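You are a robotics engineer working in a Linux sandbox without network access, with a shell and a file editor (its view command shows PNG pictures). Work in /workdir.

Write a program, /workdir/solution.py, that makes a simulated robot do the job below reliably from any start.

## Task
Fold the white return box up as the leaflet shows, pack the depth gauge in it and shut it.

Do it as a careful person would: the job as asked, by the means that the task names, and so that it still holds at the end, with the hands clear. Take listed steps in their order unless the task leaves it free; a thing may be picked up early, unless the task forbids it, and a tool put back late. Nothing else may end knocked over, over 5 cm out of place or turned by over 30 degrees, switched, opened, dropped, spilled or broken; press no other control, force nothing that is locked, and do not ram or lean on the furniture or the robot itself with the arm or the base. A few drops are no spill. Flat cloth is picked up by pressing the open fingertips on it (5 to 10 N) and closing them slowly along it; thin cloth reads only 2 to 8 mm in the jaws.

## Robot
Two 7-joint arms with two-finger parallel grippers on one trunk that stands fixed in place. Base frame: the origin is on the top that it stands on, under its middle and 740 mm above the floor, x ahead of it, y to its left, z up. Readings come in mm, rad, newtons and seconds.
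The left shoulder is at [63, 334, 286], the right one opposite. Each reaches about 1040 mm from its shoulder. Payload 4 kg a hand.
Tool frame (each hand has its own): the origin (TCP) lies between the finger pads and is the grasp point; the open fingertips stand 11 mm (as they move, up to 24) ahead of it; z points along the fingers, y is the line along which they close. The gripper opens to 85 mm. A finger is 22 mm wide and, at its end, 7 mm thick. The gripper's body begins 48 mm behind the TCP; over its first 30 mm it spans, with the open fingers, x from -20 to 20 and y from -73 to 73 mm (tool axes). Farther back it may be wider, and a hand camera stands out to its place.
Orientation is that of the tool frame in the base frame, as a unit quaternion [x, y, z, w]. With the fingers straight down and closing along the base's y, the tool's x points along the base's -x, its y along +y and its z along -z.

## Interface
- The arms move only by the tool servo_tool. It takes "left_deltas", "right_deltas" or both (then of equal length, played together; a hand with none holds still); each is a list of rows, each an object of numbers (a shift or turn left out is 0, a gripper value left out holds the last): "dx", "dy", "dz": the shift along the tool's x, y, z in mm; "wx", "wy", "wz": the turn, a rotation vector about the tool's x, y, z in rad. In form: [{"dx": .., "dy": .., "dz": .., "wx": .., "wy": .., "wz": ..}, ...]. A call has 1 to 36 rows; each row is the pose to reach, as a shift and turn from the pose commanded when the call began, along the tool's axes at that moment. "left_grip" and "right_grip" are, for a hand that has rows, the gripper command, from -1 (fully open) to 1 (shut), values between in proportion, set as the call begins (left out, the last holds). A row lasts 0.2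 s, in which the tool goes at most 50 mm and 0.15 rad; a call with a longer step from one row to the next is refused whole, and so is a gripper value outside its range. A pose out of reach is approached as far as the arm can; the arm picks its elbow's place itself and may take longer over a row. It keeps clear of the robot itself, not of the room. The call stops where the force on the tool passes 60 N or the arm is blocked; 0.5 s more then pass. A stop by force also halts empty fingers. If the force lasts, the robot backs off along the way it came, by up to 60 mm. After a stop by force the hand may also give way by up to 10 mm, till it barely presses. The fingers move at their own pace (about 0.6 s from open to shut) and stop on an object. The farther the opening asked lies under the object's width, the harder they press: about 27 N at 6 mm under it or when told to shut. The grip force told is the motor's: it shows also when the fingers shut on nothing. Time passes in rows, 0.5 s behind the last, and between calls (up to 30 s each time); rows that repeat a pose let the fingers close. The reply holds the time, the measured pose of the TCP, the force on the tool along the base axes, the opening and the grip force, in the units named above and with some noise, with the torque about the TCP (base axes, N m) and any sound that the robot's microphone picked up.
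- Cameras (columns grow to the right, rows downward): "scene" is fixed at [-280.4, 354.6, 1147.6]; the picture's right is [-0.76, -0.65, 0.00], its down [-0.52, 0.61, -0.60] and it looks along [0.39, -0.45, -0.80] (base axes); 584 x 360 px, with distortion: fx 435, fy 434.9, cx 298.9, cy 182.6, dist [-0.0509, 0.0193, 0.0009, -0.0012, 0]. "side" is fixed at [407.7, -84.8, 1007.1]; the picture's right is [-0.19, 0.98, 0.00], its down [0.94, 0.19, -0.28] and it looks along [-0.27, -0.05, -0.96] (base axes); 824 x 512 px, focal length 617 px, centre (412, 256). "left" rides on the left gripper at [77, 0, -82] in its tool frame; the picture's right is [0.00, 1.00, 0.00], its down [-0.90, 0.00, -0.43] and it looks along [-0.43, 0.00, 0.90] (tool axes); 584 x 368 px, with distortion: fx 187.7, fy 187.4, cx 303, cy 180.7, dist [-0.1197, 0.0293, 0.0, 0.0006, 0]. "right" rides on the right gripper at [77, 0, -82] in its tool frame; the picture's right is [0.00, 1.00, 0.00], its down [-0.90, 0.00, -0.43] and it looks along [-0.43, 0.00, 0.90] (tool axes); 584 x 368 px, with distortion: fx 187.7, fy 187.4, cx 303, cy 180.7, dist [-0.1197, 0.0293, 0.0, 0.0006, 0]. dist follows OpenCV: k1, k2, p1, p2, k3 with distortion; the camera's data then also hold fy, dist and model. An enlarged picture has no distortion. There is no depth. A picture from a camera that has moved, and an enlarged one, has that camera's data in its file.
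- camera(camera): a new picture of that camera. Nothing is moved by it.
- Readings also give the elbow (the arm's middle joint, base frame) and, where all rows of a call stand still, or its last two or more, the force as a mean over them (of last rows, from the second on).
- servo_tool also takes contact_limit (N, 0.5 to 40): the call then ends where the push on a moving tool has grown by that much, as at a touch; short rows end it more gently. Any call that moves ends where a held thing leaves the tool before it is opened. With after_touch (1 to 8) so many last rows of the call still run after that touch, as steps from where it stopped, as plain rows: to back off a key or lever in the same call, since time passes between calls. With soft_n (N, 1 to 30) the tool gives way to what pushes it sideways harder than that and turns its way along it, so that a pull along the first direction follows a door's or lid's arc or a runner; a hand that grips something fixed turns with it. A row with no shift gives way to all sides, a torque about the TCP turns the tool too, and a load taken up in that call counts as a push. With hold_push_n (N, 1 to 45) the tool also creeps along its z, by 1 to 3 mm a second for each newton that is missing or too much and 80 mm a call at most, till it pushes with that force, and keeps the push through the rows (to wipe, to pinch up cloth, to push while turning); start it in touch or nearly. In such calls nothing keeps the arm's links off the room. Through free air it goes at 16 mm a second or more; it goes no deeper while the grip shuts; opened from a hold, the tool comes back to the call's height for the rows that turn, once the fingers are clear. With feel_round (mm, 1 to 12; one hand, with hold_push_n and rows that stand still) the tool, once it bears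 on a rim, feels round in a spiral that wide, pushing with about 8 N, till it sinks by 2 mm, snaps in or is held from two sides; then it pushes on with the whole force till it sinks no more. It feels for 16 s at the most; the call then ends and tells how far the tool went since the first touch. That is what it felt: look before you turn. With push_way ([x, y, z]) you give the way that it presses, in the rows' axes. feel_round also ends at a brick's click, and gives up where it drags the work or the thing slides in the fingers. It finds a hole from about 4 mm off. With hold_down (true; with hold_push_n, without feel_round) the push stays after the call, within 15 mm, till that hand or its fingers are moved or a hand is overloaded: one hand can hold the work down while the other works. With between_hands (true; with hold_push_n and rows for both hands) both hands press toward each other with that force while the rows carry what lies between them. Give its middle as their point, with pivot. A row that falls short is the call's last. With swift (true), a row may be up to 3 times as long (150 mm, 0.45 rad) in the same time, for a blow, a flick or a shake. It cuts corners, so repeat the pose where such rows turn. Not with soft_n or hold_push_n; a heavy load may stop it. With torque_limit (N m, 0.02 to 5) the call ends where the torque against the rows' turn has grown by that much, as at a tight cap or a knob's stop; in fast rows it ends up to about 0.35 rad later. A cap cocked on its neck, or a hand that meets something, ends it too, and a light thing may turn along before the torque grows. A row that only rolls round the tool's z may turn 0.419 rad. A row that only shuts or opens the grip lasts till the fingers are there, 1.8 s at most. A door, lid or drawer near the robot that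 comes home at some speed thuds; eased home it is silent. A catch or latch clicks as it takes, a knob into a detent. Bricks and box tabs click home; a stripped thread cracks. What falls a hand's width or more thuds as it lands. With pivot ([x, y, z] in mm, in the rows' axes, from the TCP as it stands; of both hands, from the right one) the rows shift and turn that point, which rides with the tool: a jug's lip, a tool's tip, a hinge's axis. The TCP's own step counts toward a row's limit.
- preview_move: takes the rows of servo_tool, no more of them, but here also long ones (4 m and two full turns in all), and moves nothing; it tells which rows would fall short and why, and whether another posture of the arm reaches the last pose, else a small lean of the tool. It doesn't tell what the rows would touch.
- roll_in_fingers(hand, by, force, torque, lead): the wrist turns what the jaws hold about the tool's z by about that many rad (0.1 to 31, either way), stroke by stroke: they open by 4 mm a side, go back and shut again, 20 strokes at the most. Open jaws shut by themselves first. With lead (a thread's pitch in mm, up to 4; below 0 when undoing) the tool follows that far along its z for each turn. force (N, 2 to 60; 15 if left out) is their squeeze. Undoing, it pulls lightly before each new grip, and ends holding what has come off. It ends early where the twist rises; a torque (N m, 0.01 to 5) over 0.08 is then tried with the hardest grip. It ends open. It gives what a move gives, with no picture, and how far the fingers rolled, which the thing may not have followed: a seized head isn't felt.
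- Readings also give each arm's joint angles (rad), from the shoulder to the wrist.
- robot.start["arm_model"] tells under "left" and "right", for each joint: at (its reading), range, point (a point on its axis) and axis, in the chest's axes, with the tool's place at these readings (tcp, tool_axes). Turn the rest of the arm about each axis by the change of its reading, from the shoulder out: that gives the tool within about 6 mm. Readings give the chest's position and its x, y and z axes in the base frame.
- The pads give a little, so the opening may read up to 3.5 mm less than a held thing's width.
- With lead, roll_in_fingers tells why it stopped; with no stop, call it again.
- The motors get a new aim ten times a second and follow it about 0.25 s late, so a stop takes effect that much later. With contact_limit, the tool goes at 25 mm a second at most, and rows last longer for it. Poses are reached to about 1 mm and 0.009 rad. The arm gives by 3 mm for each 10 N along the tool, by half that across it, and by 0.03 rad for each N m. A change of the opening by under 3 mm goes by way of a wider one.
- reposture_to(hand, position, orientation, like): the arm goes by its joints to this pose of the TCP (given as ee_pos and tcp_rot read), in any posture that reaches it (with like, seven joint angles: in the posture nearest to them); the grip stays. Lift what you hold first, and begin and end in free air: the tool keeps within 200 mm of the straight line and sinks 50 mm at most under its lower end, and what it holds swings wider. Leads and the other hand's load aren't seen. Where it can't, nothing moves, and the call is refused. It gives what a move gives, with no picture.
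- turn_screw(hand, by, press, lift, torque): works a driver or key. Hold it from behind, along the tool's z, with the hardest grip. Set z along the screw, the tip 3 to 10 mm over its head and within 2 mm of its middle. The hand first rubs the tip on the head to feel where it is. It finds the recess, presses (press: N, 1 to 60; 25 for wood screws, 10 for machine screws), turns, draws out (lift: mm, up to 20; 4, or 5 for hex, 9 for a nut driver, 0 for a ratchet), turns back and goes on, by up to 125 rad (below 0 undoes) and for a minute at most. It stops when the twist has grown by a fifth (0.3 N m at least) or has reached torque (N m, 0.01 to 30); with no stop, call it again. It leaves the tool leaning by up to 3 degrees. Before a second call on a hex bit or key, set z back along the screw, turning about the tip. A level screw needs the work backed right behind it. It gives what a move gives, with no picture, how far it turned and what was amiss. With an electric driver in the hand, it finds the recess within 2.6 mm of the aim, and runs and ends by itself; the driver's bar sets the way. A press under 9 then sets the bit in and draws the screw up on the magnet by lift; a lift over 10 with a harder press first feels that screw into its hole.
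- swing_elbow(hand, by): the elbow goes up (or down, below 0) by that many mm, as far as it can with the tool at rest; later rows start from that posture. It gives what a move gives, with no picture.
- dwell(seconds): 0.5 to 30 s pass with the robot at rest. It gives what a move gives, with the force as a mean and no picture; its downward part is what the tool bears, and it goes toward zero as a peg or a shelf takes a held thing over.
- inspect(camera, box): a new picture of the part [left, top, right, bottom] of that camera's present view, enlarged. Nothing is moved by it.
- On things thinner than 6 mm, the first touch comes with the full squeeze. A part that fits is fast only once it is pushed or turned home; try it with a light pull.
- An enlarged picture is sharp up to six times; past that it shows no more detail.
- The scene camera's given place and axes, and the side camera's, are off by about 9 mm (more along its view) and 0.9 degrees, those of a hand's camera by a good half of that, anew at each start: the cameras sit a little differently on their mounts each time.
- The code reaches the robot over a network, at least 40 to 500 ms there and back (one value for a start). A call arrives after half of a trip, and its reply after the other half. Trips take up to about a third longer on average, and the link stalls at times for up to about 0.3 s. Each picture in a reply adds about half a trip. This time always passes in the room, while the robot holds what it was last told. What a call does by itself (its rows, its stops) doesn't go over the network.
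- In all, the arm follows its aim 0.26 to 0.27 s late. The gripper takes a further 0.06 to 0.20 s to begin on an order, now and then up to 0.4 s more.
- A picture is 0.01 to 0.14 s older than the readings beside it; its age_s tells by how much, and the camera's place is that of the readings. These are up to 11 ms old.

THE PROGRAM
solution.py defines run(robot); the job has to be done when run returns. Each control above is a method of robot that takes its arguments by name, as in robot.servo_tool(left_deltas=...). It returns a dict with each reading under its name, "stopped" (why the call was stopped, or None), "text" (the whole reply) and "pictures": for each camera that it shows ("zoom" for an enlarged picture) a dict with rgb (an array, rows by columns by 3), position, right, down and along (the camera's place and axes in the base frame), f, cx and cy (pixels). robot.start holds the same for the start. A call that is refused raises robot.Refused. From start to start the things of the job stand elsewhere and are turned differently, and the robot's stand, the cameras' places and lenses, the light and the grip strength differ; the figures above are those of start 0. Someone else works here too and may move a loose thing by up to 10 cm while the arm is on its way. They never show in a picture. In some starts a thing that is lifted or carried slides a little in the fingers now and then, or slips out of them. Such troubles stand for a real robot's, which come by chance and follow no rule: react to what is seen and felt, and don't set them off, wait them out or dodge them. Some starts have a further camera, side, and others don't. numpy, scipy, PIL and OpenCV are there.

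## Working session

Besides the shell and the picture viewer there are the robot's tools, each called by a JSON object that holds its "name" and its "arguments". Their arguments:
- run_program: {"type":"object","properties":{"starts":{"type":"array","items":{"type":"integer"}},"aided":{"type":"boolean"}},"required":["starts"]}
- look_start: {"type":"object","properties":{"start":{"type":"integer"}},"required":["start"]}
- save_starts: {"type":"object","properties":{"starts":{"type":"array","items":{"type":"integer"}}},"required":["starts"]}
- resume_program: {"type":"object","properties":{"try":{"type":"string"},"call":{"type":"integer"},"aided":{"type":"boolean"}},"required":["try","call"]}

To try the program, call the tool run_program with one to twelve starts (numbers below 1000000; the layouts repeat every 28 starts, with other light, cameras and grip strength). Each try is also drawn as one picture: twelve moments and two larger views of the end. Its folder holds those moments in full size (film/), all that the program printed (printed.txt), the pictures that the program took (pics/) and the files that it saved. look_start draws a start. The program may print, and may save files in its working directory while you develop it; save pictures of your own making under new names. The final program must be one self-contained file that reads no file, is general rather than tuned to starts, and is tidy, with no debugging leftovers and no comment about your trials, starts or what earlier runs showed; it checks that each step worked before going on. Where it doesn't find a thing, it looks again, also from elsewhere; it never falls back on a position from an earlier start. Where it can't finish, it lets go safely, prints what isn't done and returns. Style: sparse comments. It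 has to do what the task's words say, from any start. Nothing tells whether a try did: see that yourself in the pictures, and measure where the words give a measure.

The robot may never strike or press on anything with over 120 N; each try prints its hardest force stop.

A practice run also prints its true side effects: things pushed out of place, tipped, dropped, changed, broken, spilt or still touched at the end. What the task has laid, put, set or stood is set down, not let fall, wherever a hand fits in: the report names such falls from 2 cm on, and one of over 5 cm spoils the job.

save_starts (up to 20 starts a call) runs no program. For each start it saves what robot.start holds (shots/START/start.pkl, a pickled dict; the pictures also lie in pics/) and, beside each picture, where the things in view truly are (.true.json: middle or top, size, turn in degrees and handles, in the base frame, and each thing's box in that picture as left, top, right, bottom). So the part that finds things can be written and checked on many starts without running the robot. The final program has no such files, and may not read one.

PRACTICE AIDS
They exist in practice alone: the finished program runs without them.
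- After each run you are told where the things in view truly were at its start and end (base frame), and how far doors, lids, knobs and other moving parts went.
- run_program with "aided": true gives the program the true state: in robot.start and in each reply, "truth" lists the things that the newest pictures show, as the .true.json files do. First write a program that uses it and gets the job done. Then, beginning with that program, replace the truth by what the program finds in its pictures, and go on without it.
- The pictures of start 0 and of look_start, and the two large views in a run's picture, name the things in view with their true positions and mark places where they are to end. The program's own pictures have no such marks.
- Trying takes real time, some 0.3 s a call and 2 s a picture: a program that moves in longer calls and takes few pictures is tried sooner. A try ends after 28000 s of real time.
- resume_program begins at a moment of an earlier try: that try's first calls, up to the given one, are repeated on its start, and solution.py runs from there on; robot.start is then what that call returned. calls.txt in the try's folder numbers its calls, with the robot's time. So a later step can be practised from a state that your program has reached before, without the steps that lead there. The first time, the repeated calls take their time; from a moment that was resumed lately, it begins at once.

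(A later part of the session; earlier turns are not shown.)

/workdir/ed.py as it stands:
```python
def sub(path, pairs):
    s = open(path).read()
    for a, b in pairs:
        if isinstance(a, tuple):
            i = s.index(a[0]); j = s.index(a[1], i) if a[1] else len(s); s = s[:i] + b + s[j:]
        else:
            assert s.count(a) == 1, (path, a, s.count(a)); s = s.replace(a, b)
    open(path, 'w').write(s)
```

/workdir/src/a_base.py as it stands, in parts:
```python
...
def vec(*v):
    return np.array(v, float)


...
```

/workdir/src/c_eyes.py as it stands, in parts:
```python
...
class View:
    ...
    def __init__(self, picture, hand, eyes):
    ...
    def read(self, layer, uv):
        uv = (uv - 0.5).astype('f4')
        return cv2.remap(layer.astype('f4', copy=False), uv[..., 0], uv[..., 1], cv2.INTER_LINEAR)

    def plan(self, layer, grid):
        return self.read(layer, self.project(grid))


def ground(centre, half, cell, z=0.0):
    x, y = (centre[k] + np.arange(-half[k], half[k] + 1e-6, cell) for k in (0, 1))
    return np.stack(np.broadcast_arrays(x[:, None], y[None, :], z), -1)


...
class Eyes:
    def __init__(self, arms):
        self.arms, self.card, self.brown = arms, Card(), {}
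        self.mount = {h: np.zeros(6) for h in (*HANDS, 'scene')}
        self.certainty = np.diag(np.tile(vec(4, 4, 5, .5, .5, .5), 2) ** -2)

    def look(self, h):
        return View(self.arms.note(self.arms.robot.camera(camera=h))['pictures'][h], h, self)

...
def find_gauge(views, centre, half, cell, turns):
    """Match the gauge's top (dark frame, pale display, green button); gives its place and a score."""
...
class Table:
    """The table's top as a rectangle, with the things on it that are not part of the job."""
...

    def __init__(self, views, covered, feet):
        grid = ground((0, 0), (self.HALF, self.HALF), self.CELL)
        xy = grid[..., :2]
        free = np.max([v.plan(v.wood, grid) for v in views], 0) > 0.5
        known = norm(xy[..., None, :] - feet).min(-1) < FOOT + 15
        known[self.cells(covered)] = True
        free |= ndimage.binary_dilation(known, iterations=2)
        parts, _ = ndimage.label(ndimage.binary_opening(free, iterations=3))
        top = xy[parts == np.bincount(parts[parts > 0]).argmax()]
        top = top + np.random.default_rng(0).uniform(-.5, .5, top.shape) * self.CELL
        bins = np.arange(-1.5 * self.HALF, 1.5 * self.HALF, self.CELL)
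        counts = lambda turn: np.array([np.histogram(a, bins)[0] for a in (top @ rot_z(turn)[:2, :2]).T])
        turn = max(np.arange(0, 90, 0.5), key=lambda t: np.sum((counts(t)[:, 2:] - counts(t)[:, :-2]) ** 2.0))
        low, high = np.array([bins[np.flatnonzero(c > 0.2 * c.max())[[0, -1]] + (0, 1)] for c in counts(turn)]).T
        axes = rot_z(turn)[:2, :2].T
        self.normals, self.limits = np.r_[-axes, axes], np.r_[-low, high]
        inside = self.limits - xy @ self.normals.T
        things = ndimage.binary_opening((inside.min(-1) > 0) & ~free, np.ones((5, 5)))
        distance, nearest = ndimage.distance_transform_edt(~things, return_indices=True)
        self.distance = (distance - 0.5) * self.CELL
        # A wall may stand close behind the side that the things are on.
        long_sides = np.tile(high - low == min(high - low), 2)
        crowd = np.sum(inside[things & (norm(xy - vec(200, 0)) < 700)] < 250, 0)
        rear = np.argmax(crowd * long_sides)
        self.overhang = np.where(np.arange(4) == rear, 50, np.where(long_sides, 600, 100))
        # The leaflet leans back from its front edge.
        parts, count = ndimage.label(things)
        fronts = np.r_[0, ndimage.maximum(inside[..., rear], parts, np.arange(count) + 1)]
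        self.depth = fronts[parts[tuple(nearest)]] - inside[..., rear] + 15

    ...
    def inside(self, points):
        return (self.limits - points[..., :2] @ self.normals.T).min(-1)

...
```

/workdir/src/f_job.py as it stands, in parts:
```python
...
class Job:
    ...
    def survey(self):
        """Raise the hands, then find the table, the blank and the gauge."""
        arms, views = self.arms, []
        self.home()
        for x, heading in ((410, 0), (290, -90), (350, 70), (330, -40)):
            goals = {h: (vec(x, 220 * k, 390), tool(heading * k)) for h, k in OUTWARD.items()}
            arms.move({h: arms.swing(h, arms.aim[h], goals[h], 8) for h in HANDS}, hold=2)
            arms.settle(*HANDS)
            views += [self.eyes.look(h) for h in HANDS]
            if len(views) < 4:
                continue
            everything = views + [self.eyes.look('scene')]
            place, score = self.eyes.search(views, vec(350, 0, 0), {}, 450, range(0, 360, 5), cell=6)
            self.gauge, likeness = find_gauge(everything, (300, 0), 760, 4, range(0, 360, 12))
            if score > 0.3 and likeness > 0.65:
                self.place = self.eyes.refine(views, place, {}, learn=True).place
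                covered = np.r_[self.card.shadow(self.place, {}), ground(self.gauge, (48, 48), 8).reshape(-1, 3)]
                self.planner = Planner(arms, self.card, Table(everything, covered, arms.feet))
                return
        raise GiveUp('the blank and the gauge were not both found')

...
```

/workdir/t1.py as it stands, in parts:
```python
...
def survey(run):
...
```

View /tmp/t2.png

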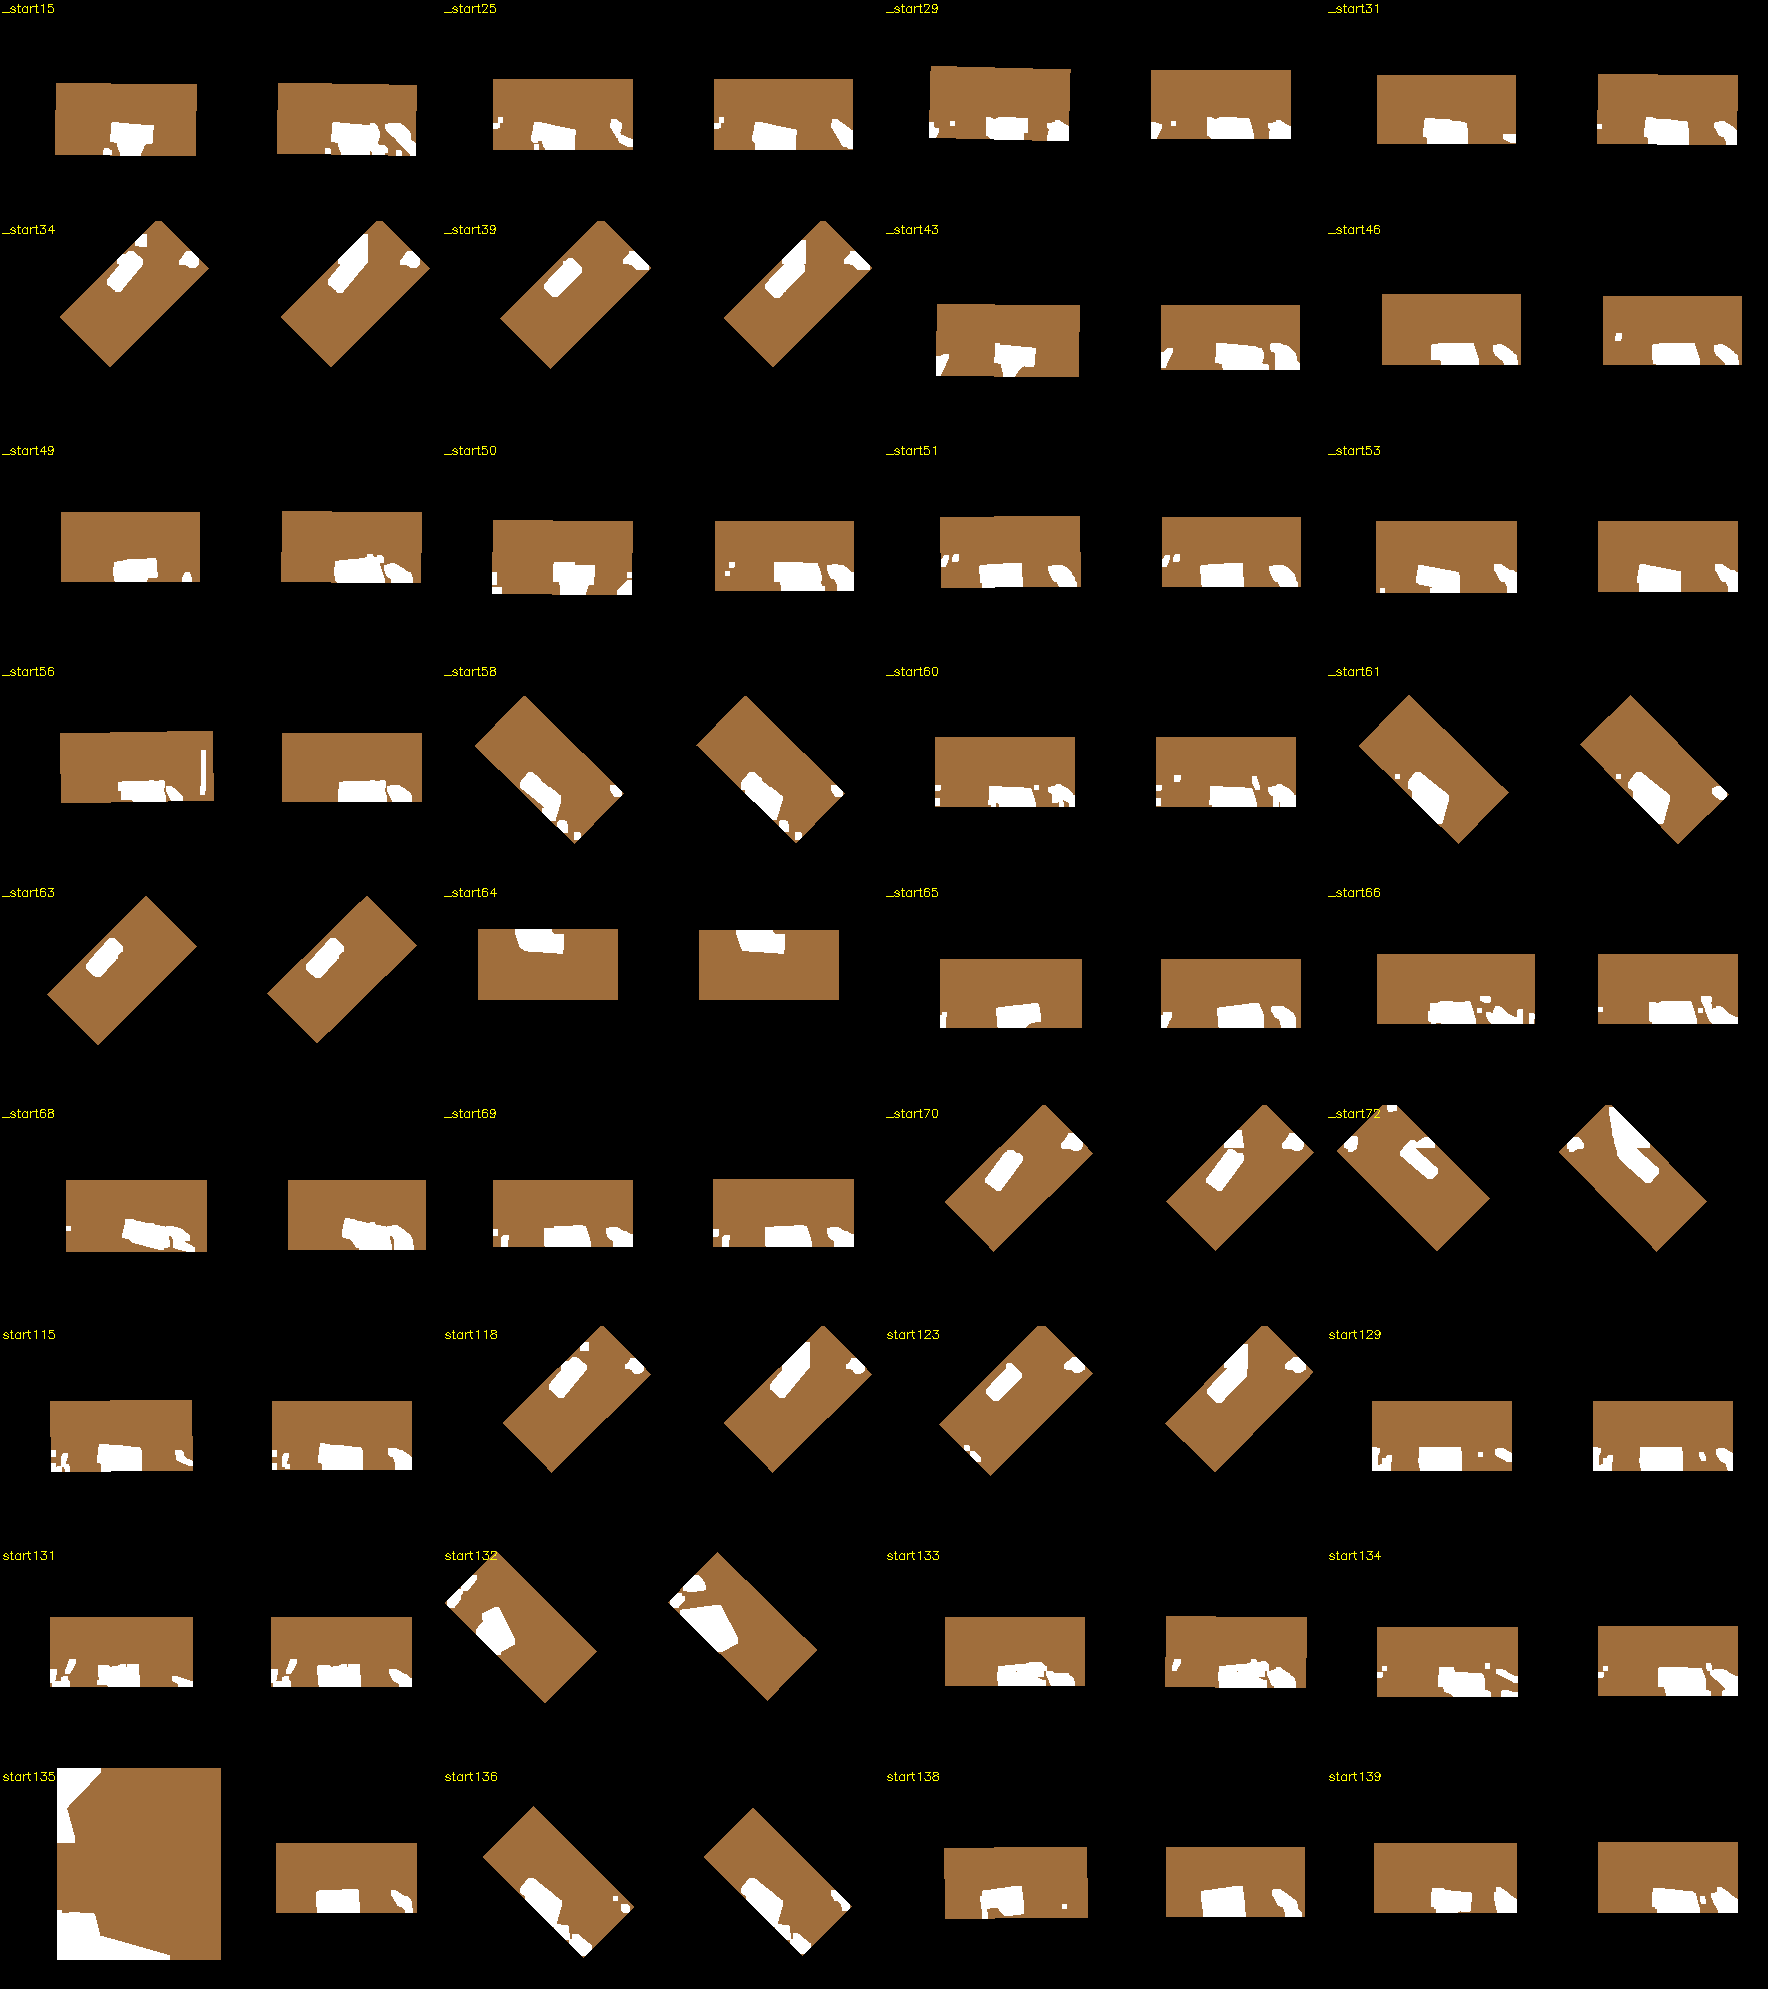

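```bash
cd /workdir; cp -r src src_bak9; cat > p7.py <<'EOF'
from ed import sub
sub('src/c_eyes.py', [
("    def __init__(self, views, covered, feet):", "    def __init__(self, views, scene, covered, feet):"),
("""        things = ndimage.binary_opening((inside.min(-1) > 0) & ~free, np.ones((5, 5)))
""", """        # The scene camera sees behind things, but counts only if it too tells the table from the floor.
        wood, other = (scene.plan(a, grid) > 0.5 for a in (scene.wood, 1 - scene.wood))
        around = abs(inside.min(-1) + 200) < 160
        if wood[around].sum() < 0.2 * other[around].sum():
            free |= wood
        things = ndimage.binary_opening((inside.min(-1) > 0) & ~free, np.ones((5, 5)))
"""),
])
sub('src/f_job.py', [
("            everything = views + [self.eyes.look('scene')]\n", "            scene = self.eyes.look('scene')\n"),
("find_gauge(everything, (300, 0)", "find_gauge(views + [scene], (300, 0)"),
("Table(everything, covered, arms.feet)", "Table(views, scene, covered, arms.feet)"),
])
EOF
python3 p7.py; cat > t3.py <<'EOF'
import sys; sys.argv=['x']
src = open('/workdir/t1.py').read().split("if __name__")[0]; exec(src)
from multiprocessing import Pool
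cv2.setNumThreads(1)
feet = vec((0,0),(63, 334), (63, -334))
def one(run):
    E, V, place, gauge, covered = survey(run)
    T = Table(V[:-1], V[-1], covered, feet); s = V[-1]
    g = ground((0, 0), (T.HALF, T.HALF), T.CELL)
    wood, other = (s.plan(a, g) > 0.5 for a in (s.wood, 1 - s.wood))
    around = abs(T.inside(g) + 200) < 160
    print(run, wood[around].sum(), other[around].sum(), '%.2f' % (wood[around].sum() / max(1, other[around].sum())), 'scene share %.2f' % s.wood.mean(), 'hands', ['%.2f' % v.wood.mean() for v in V[:2]], T.limits[:2] + T.limits[2:], flush=True)
runs = [r.split('/')[-1] for r in sorted(glob.glob('runs/07[89]_*') + glob.glob('runs/080_*'))]
Pool(2).map(one, runs)
EOF
python3 t3.py; cat src/d_plan.py
```

```text
078_start15 2 11961 0.00 scene share 0.24 hands ['0.12', '0.11'] [1390.  710.]
078_start39 141 10542 0.01 scene share 0.26 hands ['0.17', '0.25'] [ 700. 1410.]
078_start43 149 11567 0.01 scene share 0.20 hands ['0.12', '0.11'] [ 660. 1400.]
078_start25 250 8550 0.03 scene share 0.05 hands ['0.14', '0.15'] [ 720. 1400.]
078_start46 166 9810 0.02 scene share 0.20 hands ['0.17', '0.18'] [ 700. 1400.]
078_start29 0 9270 0.00 scene share 0.25 hands ['0.21', '0.20'] [ 700. 1410.]
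078_start49 0 11259 0.00 scene share 0.24 hands ['0.19', '0.21'] [1400.  710.]
078_start31 69 9548 0.01 scene share 0.19 hands ['0.17', '0.17'] [1400.  700.]
078_start50 11 6690 0.00 scene share 0.31 hands ['0.16', '0.14'] [ 710. 1400.]
078_start34 158 9769 0.02 scene share 0.27 hands ['0.18', '0.26'] [ 710. 1400.]
078_start51 36 6861 0.01 scene share 0.21 hands ['0.16', '0.17'] [ 710. 1400.]
079_start61 188 8577 0.02 scene share 0.25 hands ['0.26', '0.25'] [1400.  710.]
078_start53 0 7014 0.00 scene share 0.31 hands ['0.15', '0.15'] [ 720. 1410.]
079_start63 0 8770 0.00 scene share 0.21 hands ['0.20', '0.28'] [ 710. 1400.]
079_start56 123 7704 0.02 scene share 0.21 hands ['0.20', '0.22'] [ 700. 1410.]
079_start64 296 7841 0.04 scene share 0.17 hands ['0.32', '0.34'] [ 710. 1410.]
079_start58 0 10310 0.00 scene share 0.19 hands ['0.26', '0.26'] [1400.  700.]
079_start65 0 13113 0.00 scene share 0.17 hands ['0.17', '0.17'] [ 700. 1410.]
079_start60 210 9575 0.02 scene share 0.23 hands ['0.16', '0.17'] [ 710. 1410.]
079_start66 421 9997 0.04 scene share 0.23 hands ['0.19', '0.20'] [ 710. 1410.]
079_start68 193 6858 0.03 scene share 0.17 hands ['0.16', '0.16'] [ 710. 1390.]
080_start118 158 9774 0.02 scene share 0.27 hands ['0.18', '0.27'] [ 700. 1400.]
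079_start69 103 7425 0.01 scene share 0.22 hands ['0.17', '0.17'] [ 690. 1420.]
080_start123 306 10984 0.03 scene share 0.24 hands ['0.17', '0.26'] [ 700. 1410.]
079_start70 74 7650 0.01 scene share 0.31 hands ['0.15', '0.23'] [ 700. 1390.]
080_start129 169 8702 0.02 scene share 0.19 hands ['0.17', '0.17'] [ 710. 1410.]
079_start72 61 10663 0.01 scene share 0.27 hands ['0.22', '0.17'] [1400.  710.]
080_start131 238 8969 0.03 scene share 0.09 hands ['0.20', '0.21'] [ 710. 1420.]
080_start115 206 8726 0.02 scene share 0.24 hands ['0.17', '0.17'] [ 700. 1410.]
080_start132 245 8059 0.03 scene share 0.40 hands ['0.25', '0.16'] [1400.  710.]
080_start133 43 6862 0.01 scene share 0.33 hands ['0.19', '0.19'] [1410.  710.]
080_start139 0 10942 0.00 scene share 0.18 hands ['0.17', '0.18'] [ 720. 1410.]
080_start134 220 8852 0.02 scene share 0.19 hands ['0.16', '0.14'] [ 710. 1410.]
080_start135 9694 11 881.27 scene share 0.99 hands ['0.17', '0.18'] [ 710. 1420.]
080_start136 318 10915 0.03 scene share 0.21 hands ['0.21', '0.21'] [1400.  700.]
080_start138 249 7385 0.03 scene share 0.13 hands ['0.14', '0.15'] [ 710. 1400.]


# ---------------------------------------------------------------- planning

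HOVER, GRASP_Z, CARRY_Z, OVER_WALL_Z = 215, 22, 34, 71
REST = {h: (vec(410, 220 * k, 390), tool(0)) for h, k in OUTWARD.items()}


def walls(folds):
    """The points of standing walls that a hand can pinch, with the hand's heading."""
    sides = [(84 * sx, 0, 90) for sx, side in SIDES.items() if folds.get(f'{side} side', 0) > 59]
    return [(x, -58, 0) for x in (0, -35, 35) if folds.get('front', 0) > 75] + sides


def handles(folds):
    """Poses that slide the box, by a wall or else by pressing on it, and the least radius that they turn it on."""
    spots = ((0, 0, 0, 150), (0, 0, 90, 150), (0, 157, 0, 140), (0, 157, 90, 140),
             (101, 0, 0, 60), (-101, 0, 0, 60), (0, -126, 90, 80), (0, 229, 90, 60))
    return ([(finger((x, y, 14), heading + k), 0) for x, y, heading in walls(folds) for k in (0, 180)] or
            [(tip_at((x, y, CARD), tool(heading + k), (0, 0, finger_reach(85))), radius)
             for x, y, heading, radius in spots for k in (0, 180)])


def gauge_pose(place, z, lean):
    """The hand on the gauge at (x, y, heading), leaning along its length."""
    return vec(*place[:2], z + abs(lean) / 7), rot_z(place[2]) @ tool(0, (lean, 0))


def penalty(room):
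    return np.clip(15 - room, 0, None) / 2 + 4 * np.clip(-room, 0, 20)


def nearest(grid, place):
    return np.unravel_index(norm(offset(grid, place) * (1, 1, 2)).argmin(), grid.shape[:3])


def distances(toll, start):
    """What it costs to get from the start to each cell of a grid over x, y and turn."""
    strides = norm(ground((0, 0), (1, 1), 1)[:, :, None] + np.outer((-1, 0, 1), (0, 0, 1)))
    far = np.full(toll.shape, np.inf)
    far[start] = 0
    for _ in range(max(toll.shape) + 15):
        around = np.pad(np.pad(far, ((0, 0), (0, 0), (1, 1)), 'wrap'), ((1, 1), (1, 1), (0, 0)), 'edge')
        far = np.minimum(far, ndimage.grey_erosion(around, structure=-strides)[1:-1, 1:-1, 1:-1] + toll)
    return far


def course(grid, far, goal):
    cells = [goal]
    while True:
        near = [(i, j, k % far.shape[2])
                for i, j, k in np.array(cells[0]) + list(itertools.product((0, -1, 1), repeat=3))
                if 0 <= i < far.shape[0] and 0 <= j < far.shape[1]]
        at = min(near, key=lambda n: far[n])
        if not 0 < far[at] < far[cells[0]]:
            return np.array([grid[n] for n in cells])
        cells.insert(0, at)


class Stance:
    """One way to do a step: poses in the box frame that the working and the holding hand must reach."""

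    def __init__(self, work, hold, way=None):
        self.work, self.hold, self.way = work, hold, way


class Planner:
    """Chooses where the box lies for each step, how it gets there, and how the hands travel."""
    AMPLE = 30

    def __init__(self, arms, card, table):
        self.arms, self.card, self.table, self.tolls = arms, card, table, {}
        self.grid = np.stack(np.meshgrid(np.arange(80., 661, 20), np.arange(-560., 561, 20), np.arange(0., 360, 10),
                                         indexing='ij'), -1)

    def room(self, h, pose):
        centres, radii = self.arms.balls(h, *pose)
        clearance = (self.table.clearance(centres[..., :12, :]) - radii[:12]).min(-1)
        return np.minimum(self.arms.ease(h, *pose, centres, radii), clearance)

    def reach(self, h, spots):
        """The room with the fingers down on these spots and the camera outward."""
        return self.room(h, (spots, rot_z(bearing(spots - self.arms.shoulder[h])) @ tool(0)))

    def work_room(self, h, pose):
        """The room, or less where the hand has fallen short before."""
        hand = self.arms.balls(h, *pose)[0][..., :9, :2]
        return np.min([self.room(h, pose)] + [norm(hand - spot).max(-1) - 25 for spot in self.arms.barred[h]], 0)

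    def box_room(self, places, folds):
        borne = place_points(places, vec((70, -50, 0), (-70, -50, 0), (50, 90, 0), (-50, 90, 0)))
        room = np.minimum(self.table.inside(borne).min(-1), self.AMPLE)
        live = room > -20
        points = place_points(places[live], self.card.outline(vec(0, 0, 0), folds))
        feet = norm(points[..., None, :2] - self.arms.feet).min(-1) - FOOT - 3
        feet = np.where(points[..., 2] > 2 * CARD, feet, np.maximum(feet + 15, 15 + feet / 10))
        room[live] = np.minimum(room[live], np.minimum(feet, self.table.clearance(points) - 5).min(-1))
        return room

    def step_room(self, places, step, least=-40):
        """The best margin that the step has at each place, and the index of the choice that gives it."""
        base = np.minimum(self.box_room(places, step.before), self.box_room(places, step.after))
        borne = self.table.inside(place_points(places, step.borne)).min(-1)
        base = np.minimum(np.minimum(base, step.margin(places)), borne)
        if step.sequel:
            base = np.minimum(base, self.step_room(places, step.sequel, least)[0])
        best, choice = np.full(len(places), float(least)), np.zeros(len(places), int)
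        for index, (h, stance) in enumerate(step.choices):
            room, g = base - 0.3 * index, OTHER[h]
            if step.force:
                room = np.minimum(room, self.table.inside(place_pose(places, stance.hold[0])[0]) - 36)
            tests = [{g: p} for p in stance.hold] + [{h: p} for p in stance.work]
            tests += [{k: above(p[0], HOVER)} for k, p in ((h, stance.work), (g, stance.hold)) if p]
            tests += [{h: a, g: b} for a, b in zip(stance.work, stance.hold + stance.hold[-1:] * len(stance.work))]
            tests += [{h: above(stance.work[0], HOVER), g: above(b, z)} for b in stance.hold[:1] for z in (0, HOVER)]
            tests += [{h: raised(stance.work[-1], 180), g: raised(b, 180)} for b in stance.hold[-1:]]
            for test in tests:
                live = room > best
                poses = {k: place_pose(places[live], p) for k, p in test.items()}
                margin = self.arms.apart(poses, skip=8) if len(poses) == 2 else self.work_room(*poses.popitem())
                room[live] = np.minimum(room[live], margin)
            choice[room > best] = index
            best = np.maximum(best, room)
        for place in step.failed_at:
            best = np.minimum(best, np.maximum(norm(offset(places, place) * (1, 1, 2)) - 30, -3))
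        return best, choice

    def handle_room(self, h, places, handle, radius):
        pose = place_pose(places, handle)
        room = np.minimum(self.work_room(h, pose), self.room(h, place_pose(places, above(handle, HOVER))) + 5)
        return np.minimum(room, self.table.inside(pose[0]) - 55) if radius else room

    def toll(self, folds):
        """How awkward it is to slide the box through each place of the grid."""
        key = (*(folds.get(n, 0) > 30 for n in ('left front ear', 'flap', 'back')), *walls(folds))
        if key not in self.tolls:
            room = self.box_room(self.grid, folds)
            places, reach = self.grid[room > -20], np.full(np.sum(room > -20), -60.)
            for (handle, radius), h in itertools.product(handles(folds), HANDS):
                live = reach < 15
                reach[live] = np.maximum(reach[live], self.handle_room(h, places[live], handle, radius))
            room[room > -20] = np.minimum(room[room > -20], reach)
            self.tolls[key] = penalty(room)
        return self.tolls[key]

    def goal(self, place, steps):
        """The grid's index of a place that suits the first step, and as many of the next as may be."""
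        toll = self.toll(steps[0].before)
        far = distances(toll, nearest(self.grid, place))
        cells = np.random.default_rng(0).permutation(np.flatnonzero(toll < 7))
        for count in (4000, 30000):
            cells_tried = cells[:count]
            places = self.grid.reshape(-1, 3)[cells_tried]
            room = self.step_room(places, steps[0], -15)[0]
            if np.sum(room > 18) >= 10:
                break
        worth = 3 * np.minimum(room, 18) + 0.3 * room - 0.4 * far.flat[cells_tried]
        for step in steps[1:]:
            live = room > 8
            room[live] = np.minimum(room[live], self.step_room(places[live], step, 8)[0])
            worth += 8 * np.clip((room - 8) / 12, 0, 1)
        return np.unravel_index(cells_tried[worth.argmax()], far.shape)

    def box_course(self, place, folds, goal):
        return course(self.grid, distances(self.toll(folds), nearest(self.grid, place)), goal)

    def hop(self, place, folds, places):
        """The longest straight slide along the places that one hand can make: hand, handle and line."""
        options = []
        for k, goal in enumerate(places):
            change = offset(goal, place)
            line = place + np.linspace(0, 1, 16)[:, None] * change
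            if k and (norm(change[:2]) > 230 or abs(change[2]) > 130):
                break
            tightest = min(self.box_room(np.r_[[place], places[:k + 1]], folds).min(), 10)
            loss = tightest - self.box_room(line, folds).min()
            for (handle, radius), h in itertools.product(handles(folds), HANDS):
                room = self.handle_room(h, line, handle, radius).min()
                slip = radius * np.radians(abs(change[2])) - norm(np.diff(place_pose(line, handle)[0], axis=0)).sum()
                worth = k + 2 * min(room, 5) + min(room, 40) / 50 - 2 * max(0, loss - 4) - max(0, slip) / 4
                options.append((worth, h, handle, line))
        return max(options, key=lambda o: o[0])[1:]

    def grasps(self, h, gauge, rim):
        """The ways to take the gauge, as (room, flip, lean)."""
        for flip, lean in itertools.product((0, 180), (0, 15, -15, 30, -30)):
            poses = stacked([gauge_pose(gauge + (0, 0, flip), z, lean) for z in (GRASP_Z, HOVER)])
            yield min(self.work_room(h, poses).min(), self.off_card(h, poses, rim)), flip, lean

    def off_card(self, h, poses, rim):
        centres, radii = self.arms.balls(h, *poses)
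        return (norm(centres[:, 1:7, None] - rim) - radii[1:7, None]).min()

    def takers(self, gauge, rim):
        room = {h: max(self.grasps(h, gauge, rim))[0] for h in HANDS}
        return [h for h in HANDS if room[h] >= min(10, max(room.values()))]

    def carry(self, gauge, rim, ends):
        """A low way for the gauge to the best of the ends: the hand, its lean, and (x, y, heading, z) along it."""
        spots, options = ground((250, 0), (500, 800), 20, CARRY_Z)[:, :, None], []
        gap = lambda points, others: norm(points[..., None, :2] - others[:, :2]).min(-1, initial=1e3)
        free = np.minimum(gap(spots, rim[rim[:, 2] > 47]) - 100, gap(spots, self.arms.feet) - FOOT - 60)
        near_wall = lambda points: gap(points, rim[rim[:, 2] > 8]) < 80
        risk = 4 * (self.table.inside(spots) < 25) + near_wall(spots)
        for h in HANDS:
            S, grasps = self.arms.shoulder[h], list(self.grasps(h, gauge, rim))
            far = distances(risk + penalty(np.minimum(free, self.reach(h, spots))), nearest(spots, gauge))
            for rank, end in enumerate(ends):
                cell = nearest(spots, end)
                track = np.r_[[gauge], course(spots, far, cell)[:-1], [end]]
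                heights = np.where(near_wall(track), OVER_WALL_Z, CARRY_Z)
                for room, flip, lean in sorted(grasps, key=lambda g: abs(g[2]) / 4 - min(g[0], 25))[:5]:
                    headings = vec(gauge[2] + flip, end[2])
                    rolls = wrap(headings - bearing(track[[0, -1]] - S))
                    track[:, 2] = bearing(track - S) + np.interp(range(len(track)), (0, max(1, len(track) - 6)), rolls)
                    poses = stacked([gauge_pose(p, z, lean) for p, z in (*zip(track, heights), (end, HOVER))])
                    room = min(25, room, self.work_room(h, poses).min(), self.off_card(h, poses, rim) + 10)
                    cost = far[cell] / 6 + abs(rolls[1] - rolls[0]) / 60 + rank / 10 + abs(lean) / 5
                    options.append((room + min(room, 0) - cost, h, lean, np.c_[track, heights]))
        return max(options, key=lambda o: o[0])[1:]

    def parking(self, gauge, places):
        """Places for the gauge well away from these places of the box."""
        spots = ground((250, 0), (350, 700), 50, GRASP_Z).reshape(-1, 3)
        room = np.min([norm(spots[:, None, :2] - places[:, :2]).min(1) - 330, self.table.inside(spots) - 50,
                       self.table.clearance(spots) - 110,
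                       norm(spots[:, None, :2] - self.arms.feet).min(1) - FOOT - 110], 0)
        reach = np.max([self.reach(h, spots) for h in HANDS], 0)
        room = np.minimum(np.minimum(room, 3 * reach), 40)
        spots = sorted(spots[room > room.max() - 20], key=lambda spot: norm(spot[:2] - gauge[:2]))
        return [vec(*spot[:2], heading) for spot in spots[::1 + len(spots) // 12] for heading in (-90, 0, 90)]

    def aside(self, h, others):
        """A pose for the hand, clear of the other hand's poses."""
        S, options = self.arms.shoulder[h], []
        for r, a, z in itertools.product((320, 420), range(-105, 106, 15), (HOVER + 30, 360)):
            pose = vec(*(S[:2] + r * vec(*cs(a))), z), tool(a)
            apart = self.arms.apart({h: stacked([pose]), OTHER[h]: others}).min()
            room = min(2 * self.room(h, pose), apart, 70)
            options.append((room - 0.03 * norm(pose[0] - self.arms.aim[h][0]), pose))
        return max(options, key=lambda o: o[0])[1]

    def route(self, h, start, goal, height):
        start = above(start, height)
        arcs = [[start, *self.arms.swing(h, start, above(goal, height), 14, bulge), goal]
                for bulge in (0, 60, -60, 120, -110, -160)]
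        return max(arcs, key=lambda arc: min(self.room(h, stacked(arc[2:-2])).min(), 10))

    def rate(self, plan, height, then):
        """For goals reached one after another: the cost, how much the arms would overlap, and the moves."""
        now, legs, cost, overlap = dict(self.arms.aim), [], len(plan) + height / 100, 0
        for leg in plan:
            legs.append({h: self.route(h, now[h], goal, height) for h, goal in leg.items()})
            poses = {h: stacked(legs[-1].get(h, [now[h]])) for h in HANDS}
            gaps = self.arms.apart(poses)
            overlap = max(overlap, min(0, gaps[0], gaps[-1]) - gaps.min())
            for room in (gaps - 10, *(self.room(h, poses[h]) for h in leg)):
                toll = penalty(room)
                cost += toll.max() - max(toll[0], toll[-1] * (leg is plan[-1])) + toll.mean() / len(plan)
            now.update(leg)
        for h, later in then.items():
            cost += 2 * penalty(self.arms.apart({h: stacked(later), OTHER[h]: now[OTHER[h]]}).min() - 20)
        return cost, overlap, legs

    def routes(self, goals, then):
        """Moves that bring the hands to their goals; then holds poses that one of them takes afterwards."""
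        in_turn = lambda poses: [[{h: poses[h]} for h in order] for order in itertools.permutations(poses, 2)]
        plans, options = [[goals]] + in_turn(goals), []
        for h, g in ((h, OTHER[h]) for h in goals):
            swept = stacked(self.route(h, self.arms.aim[h], goals[h], HOVER) + then.get(h, []))
            plans.append([{g: self.aside(g, swept)}, {h: goals[h]}] + [{g: goals[g]} for _ in {g} & set(goals)])
        for retreat in [[]] + in_turn(REST):
            options += [self.rate(retreat + plan, height, then) for plan in plans for height in (HOVER, 280, 345)]
            cost, overlap, legs = min(options, key=lambda o: o[0])
            if cost < 25:
                break
        if overlap > 15:
            raise Setback("the arms are in each other's way")
        return legs
```

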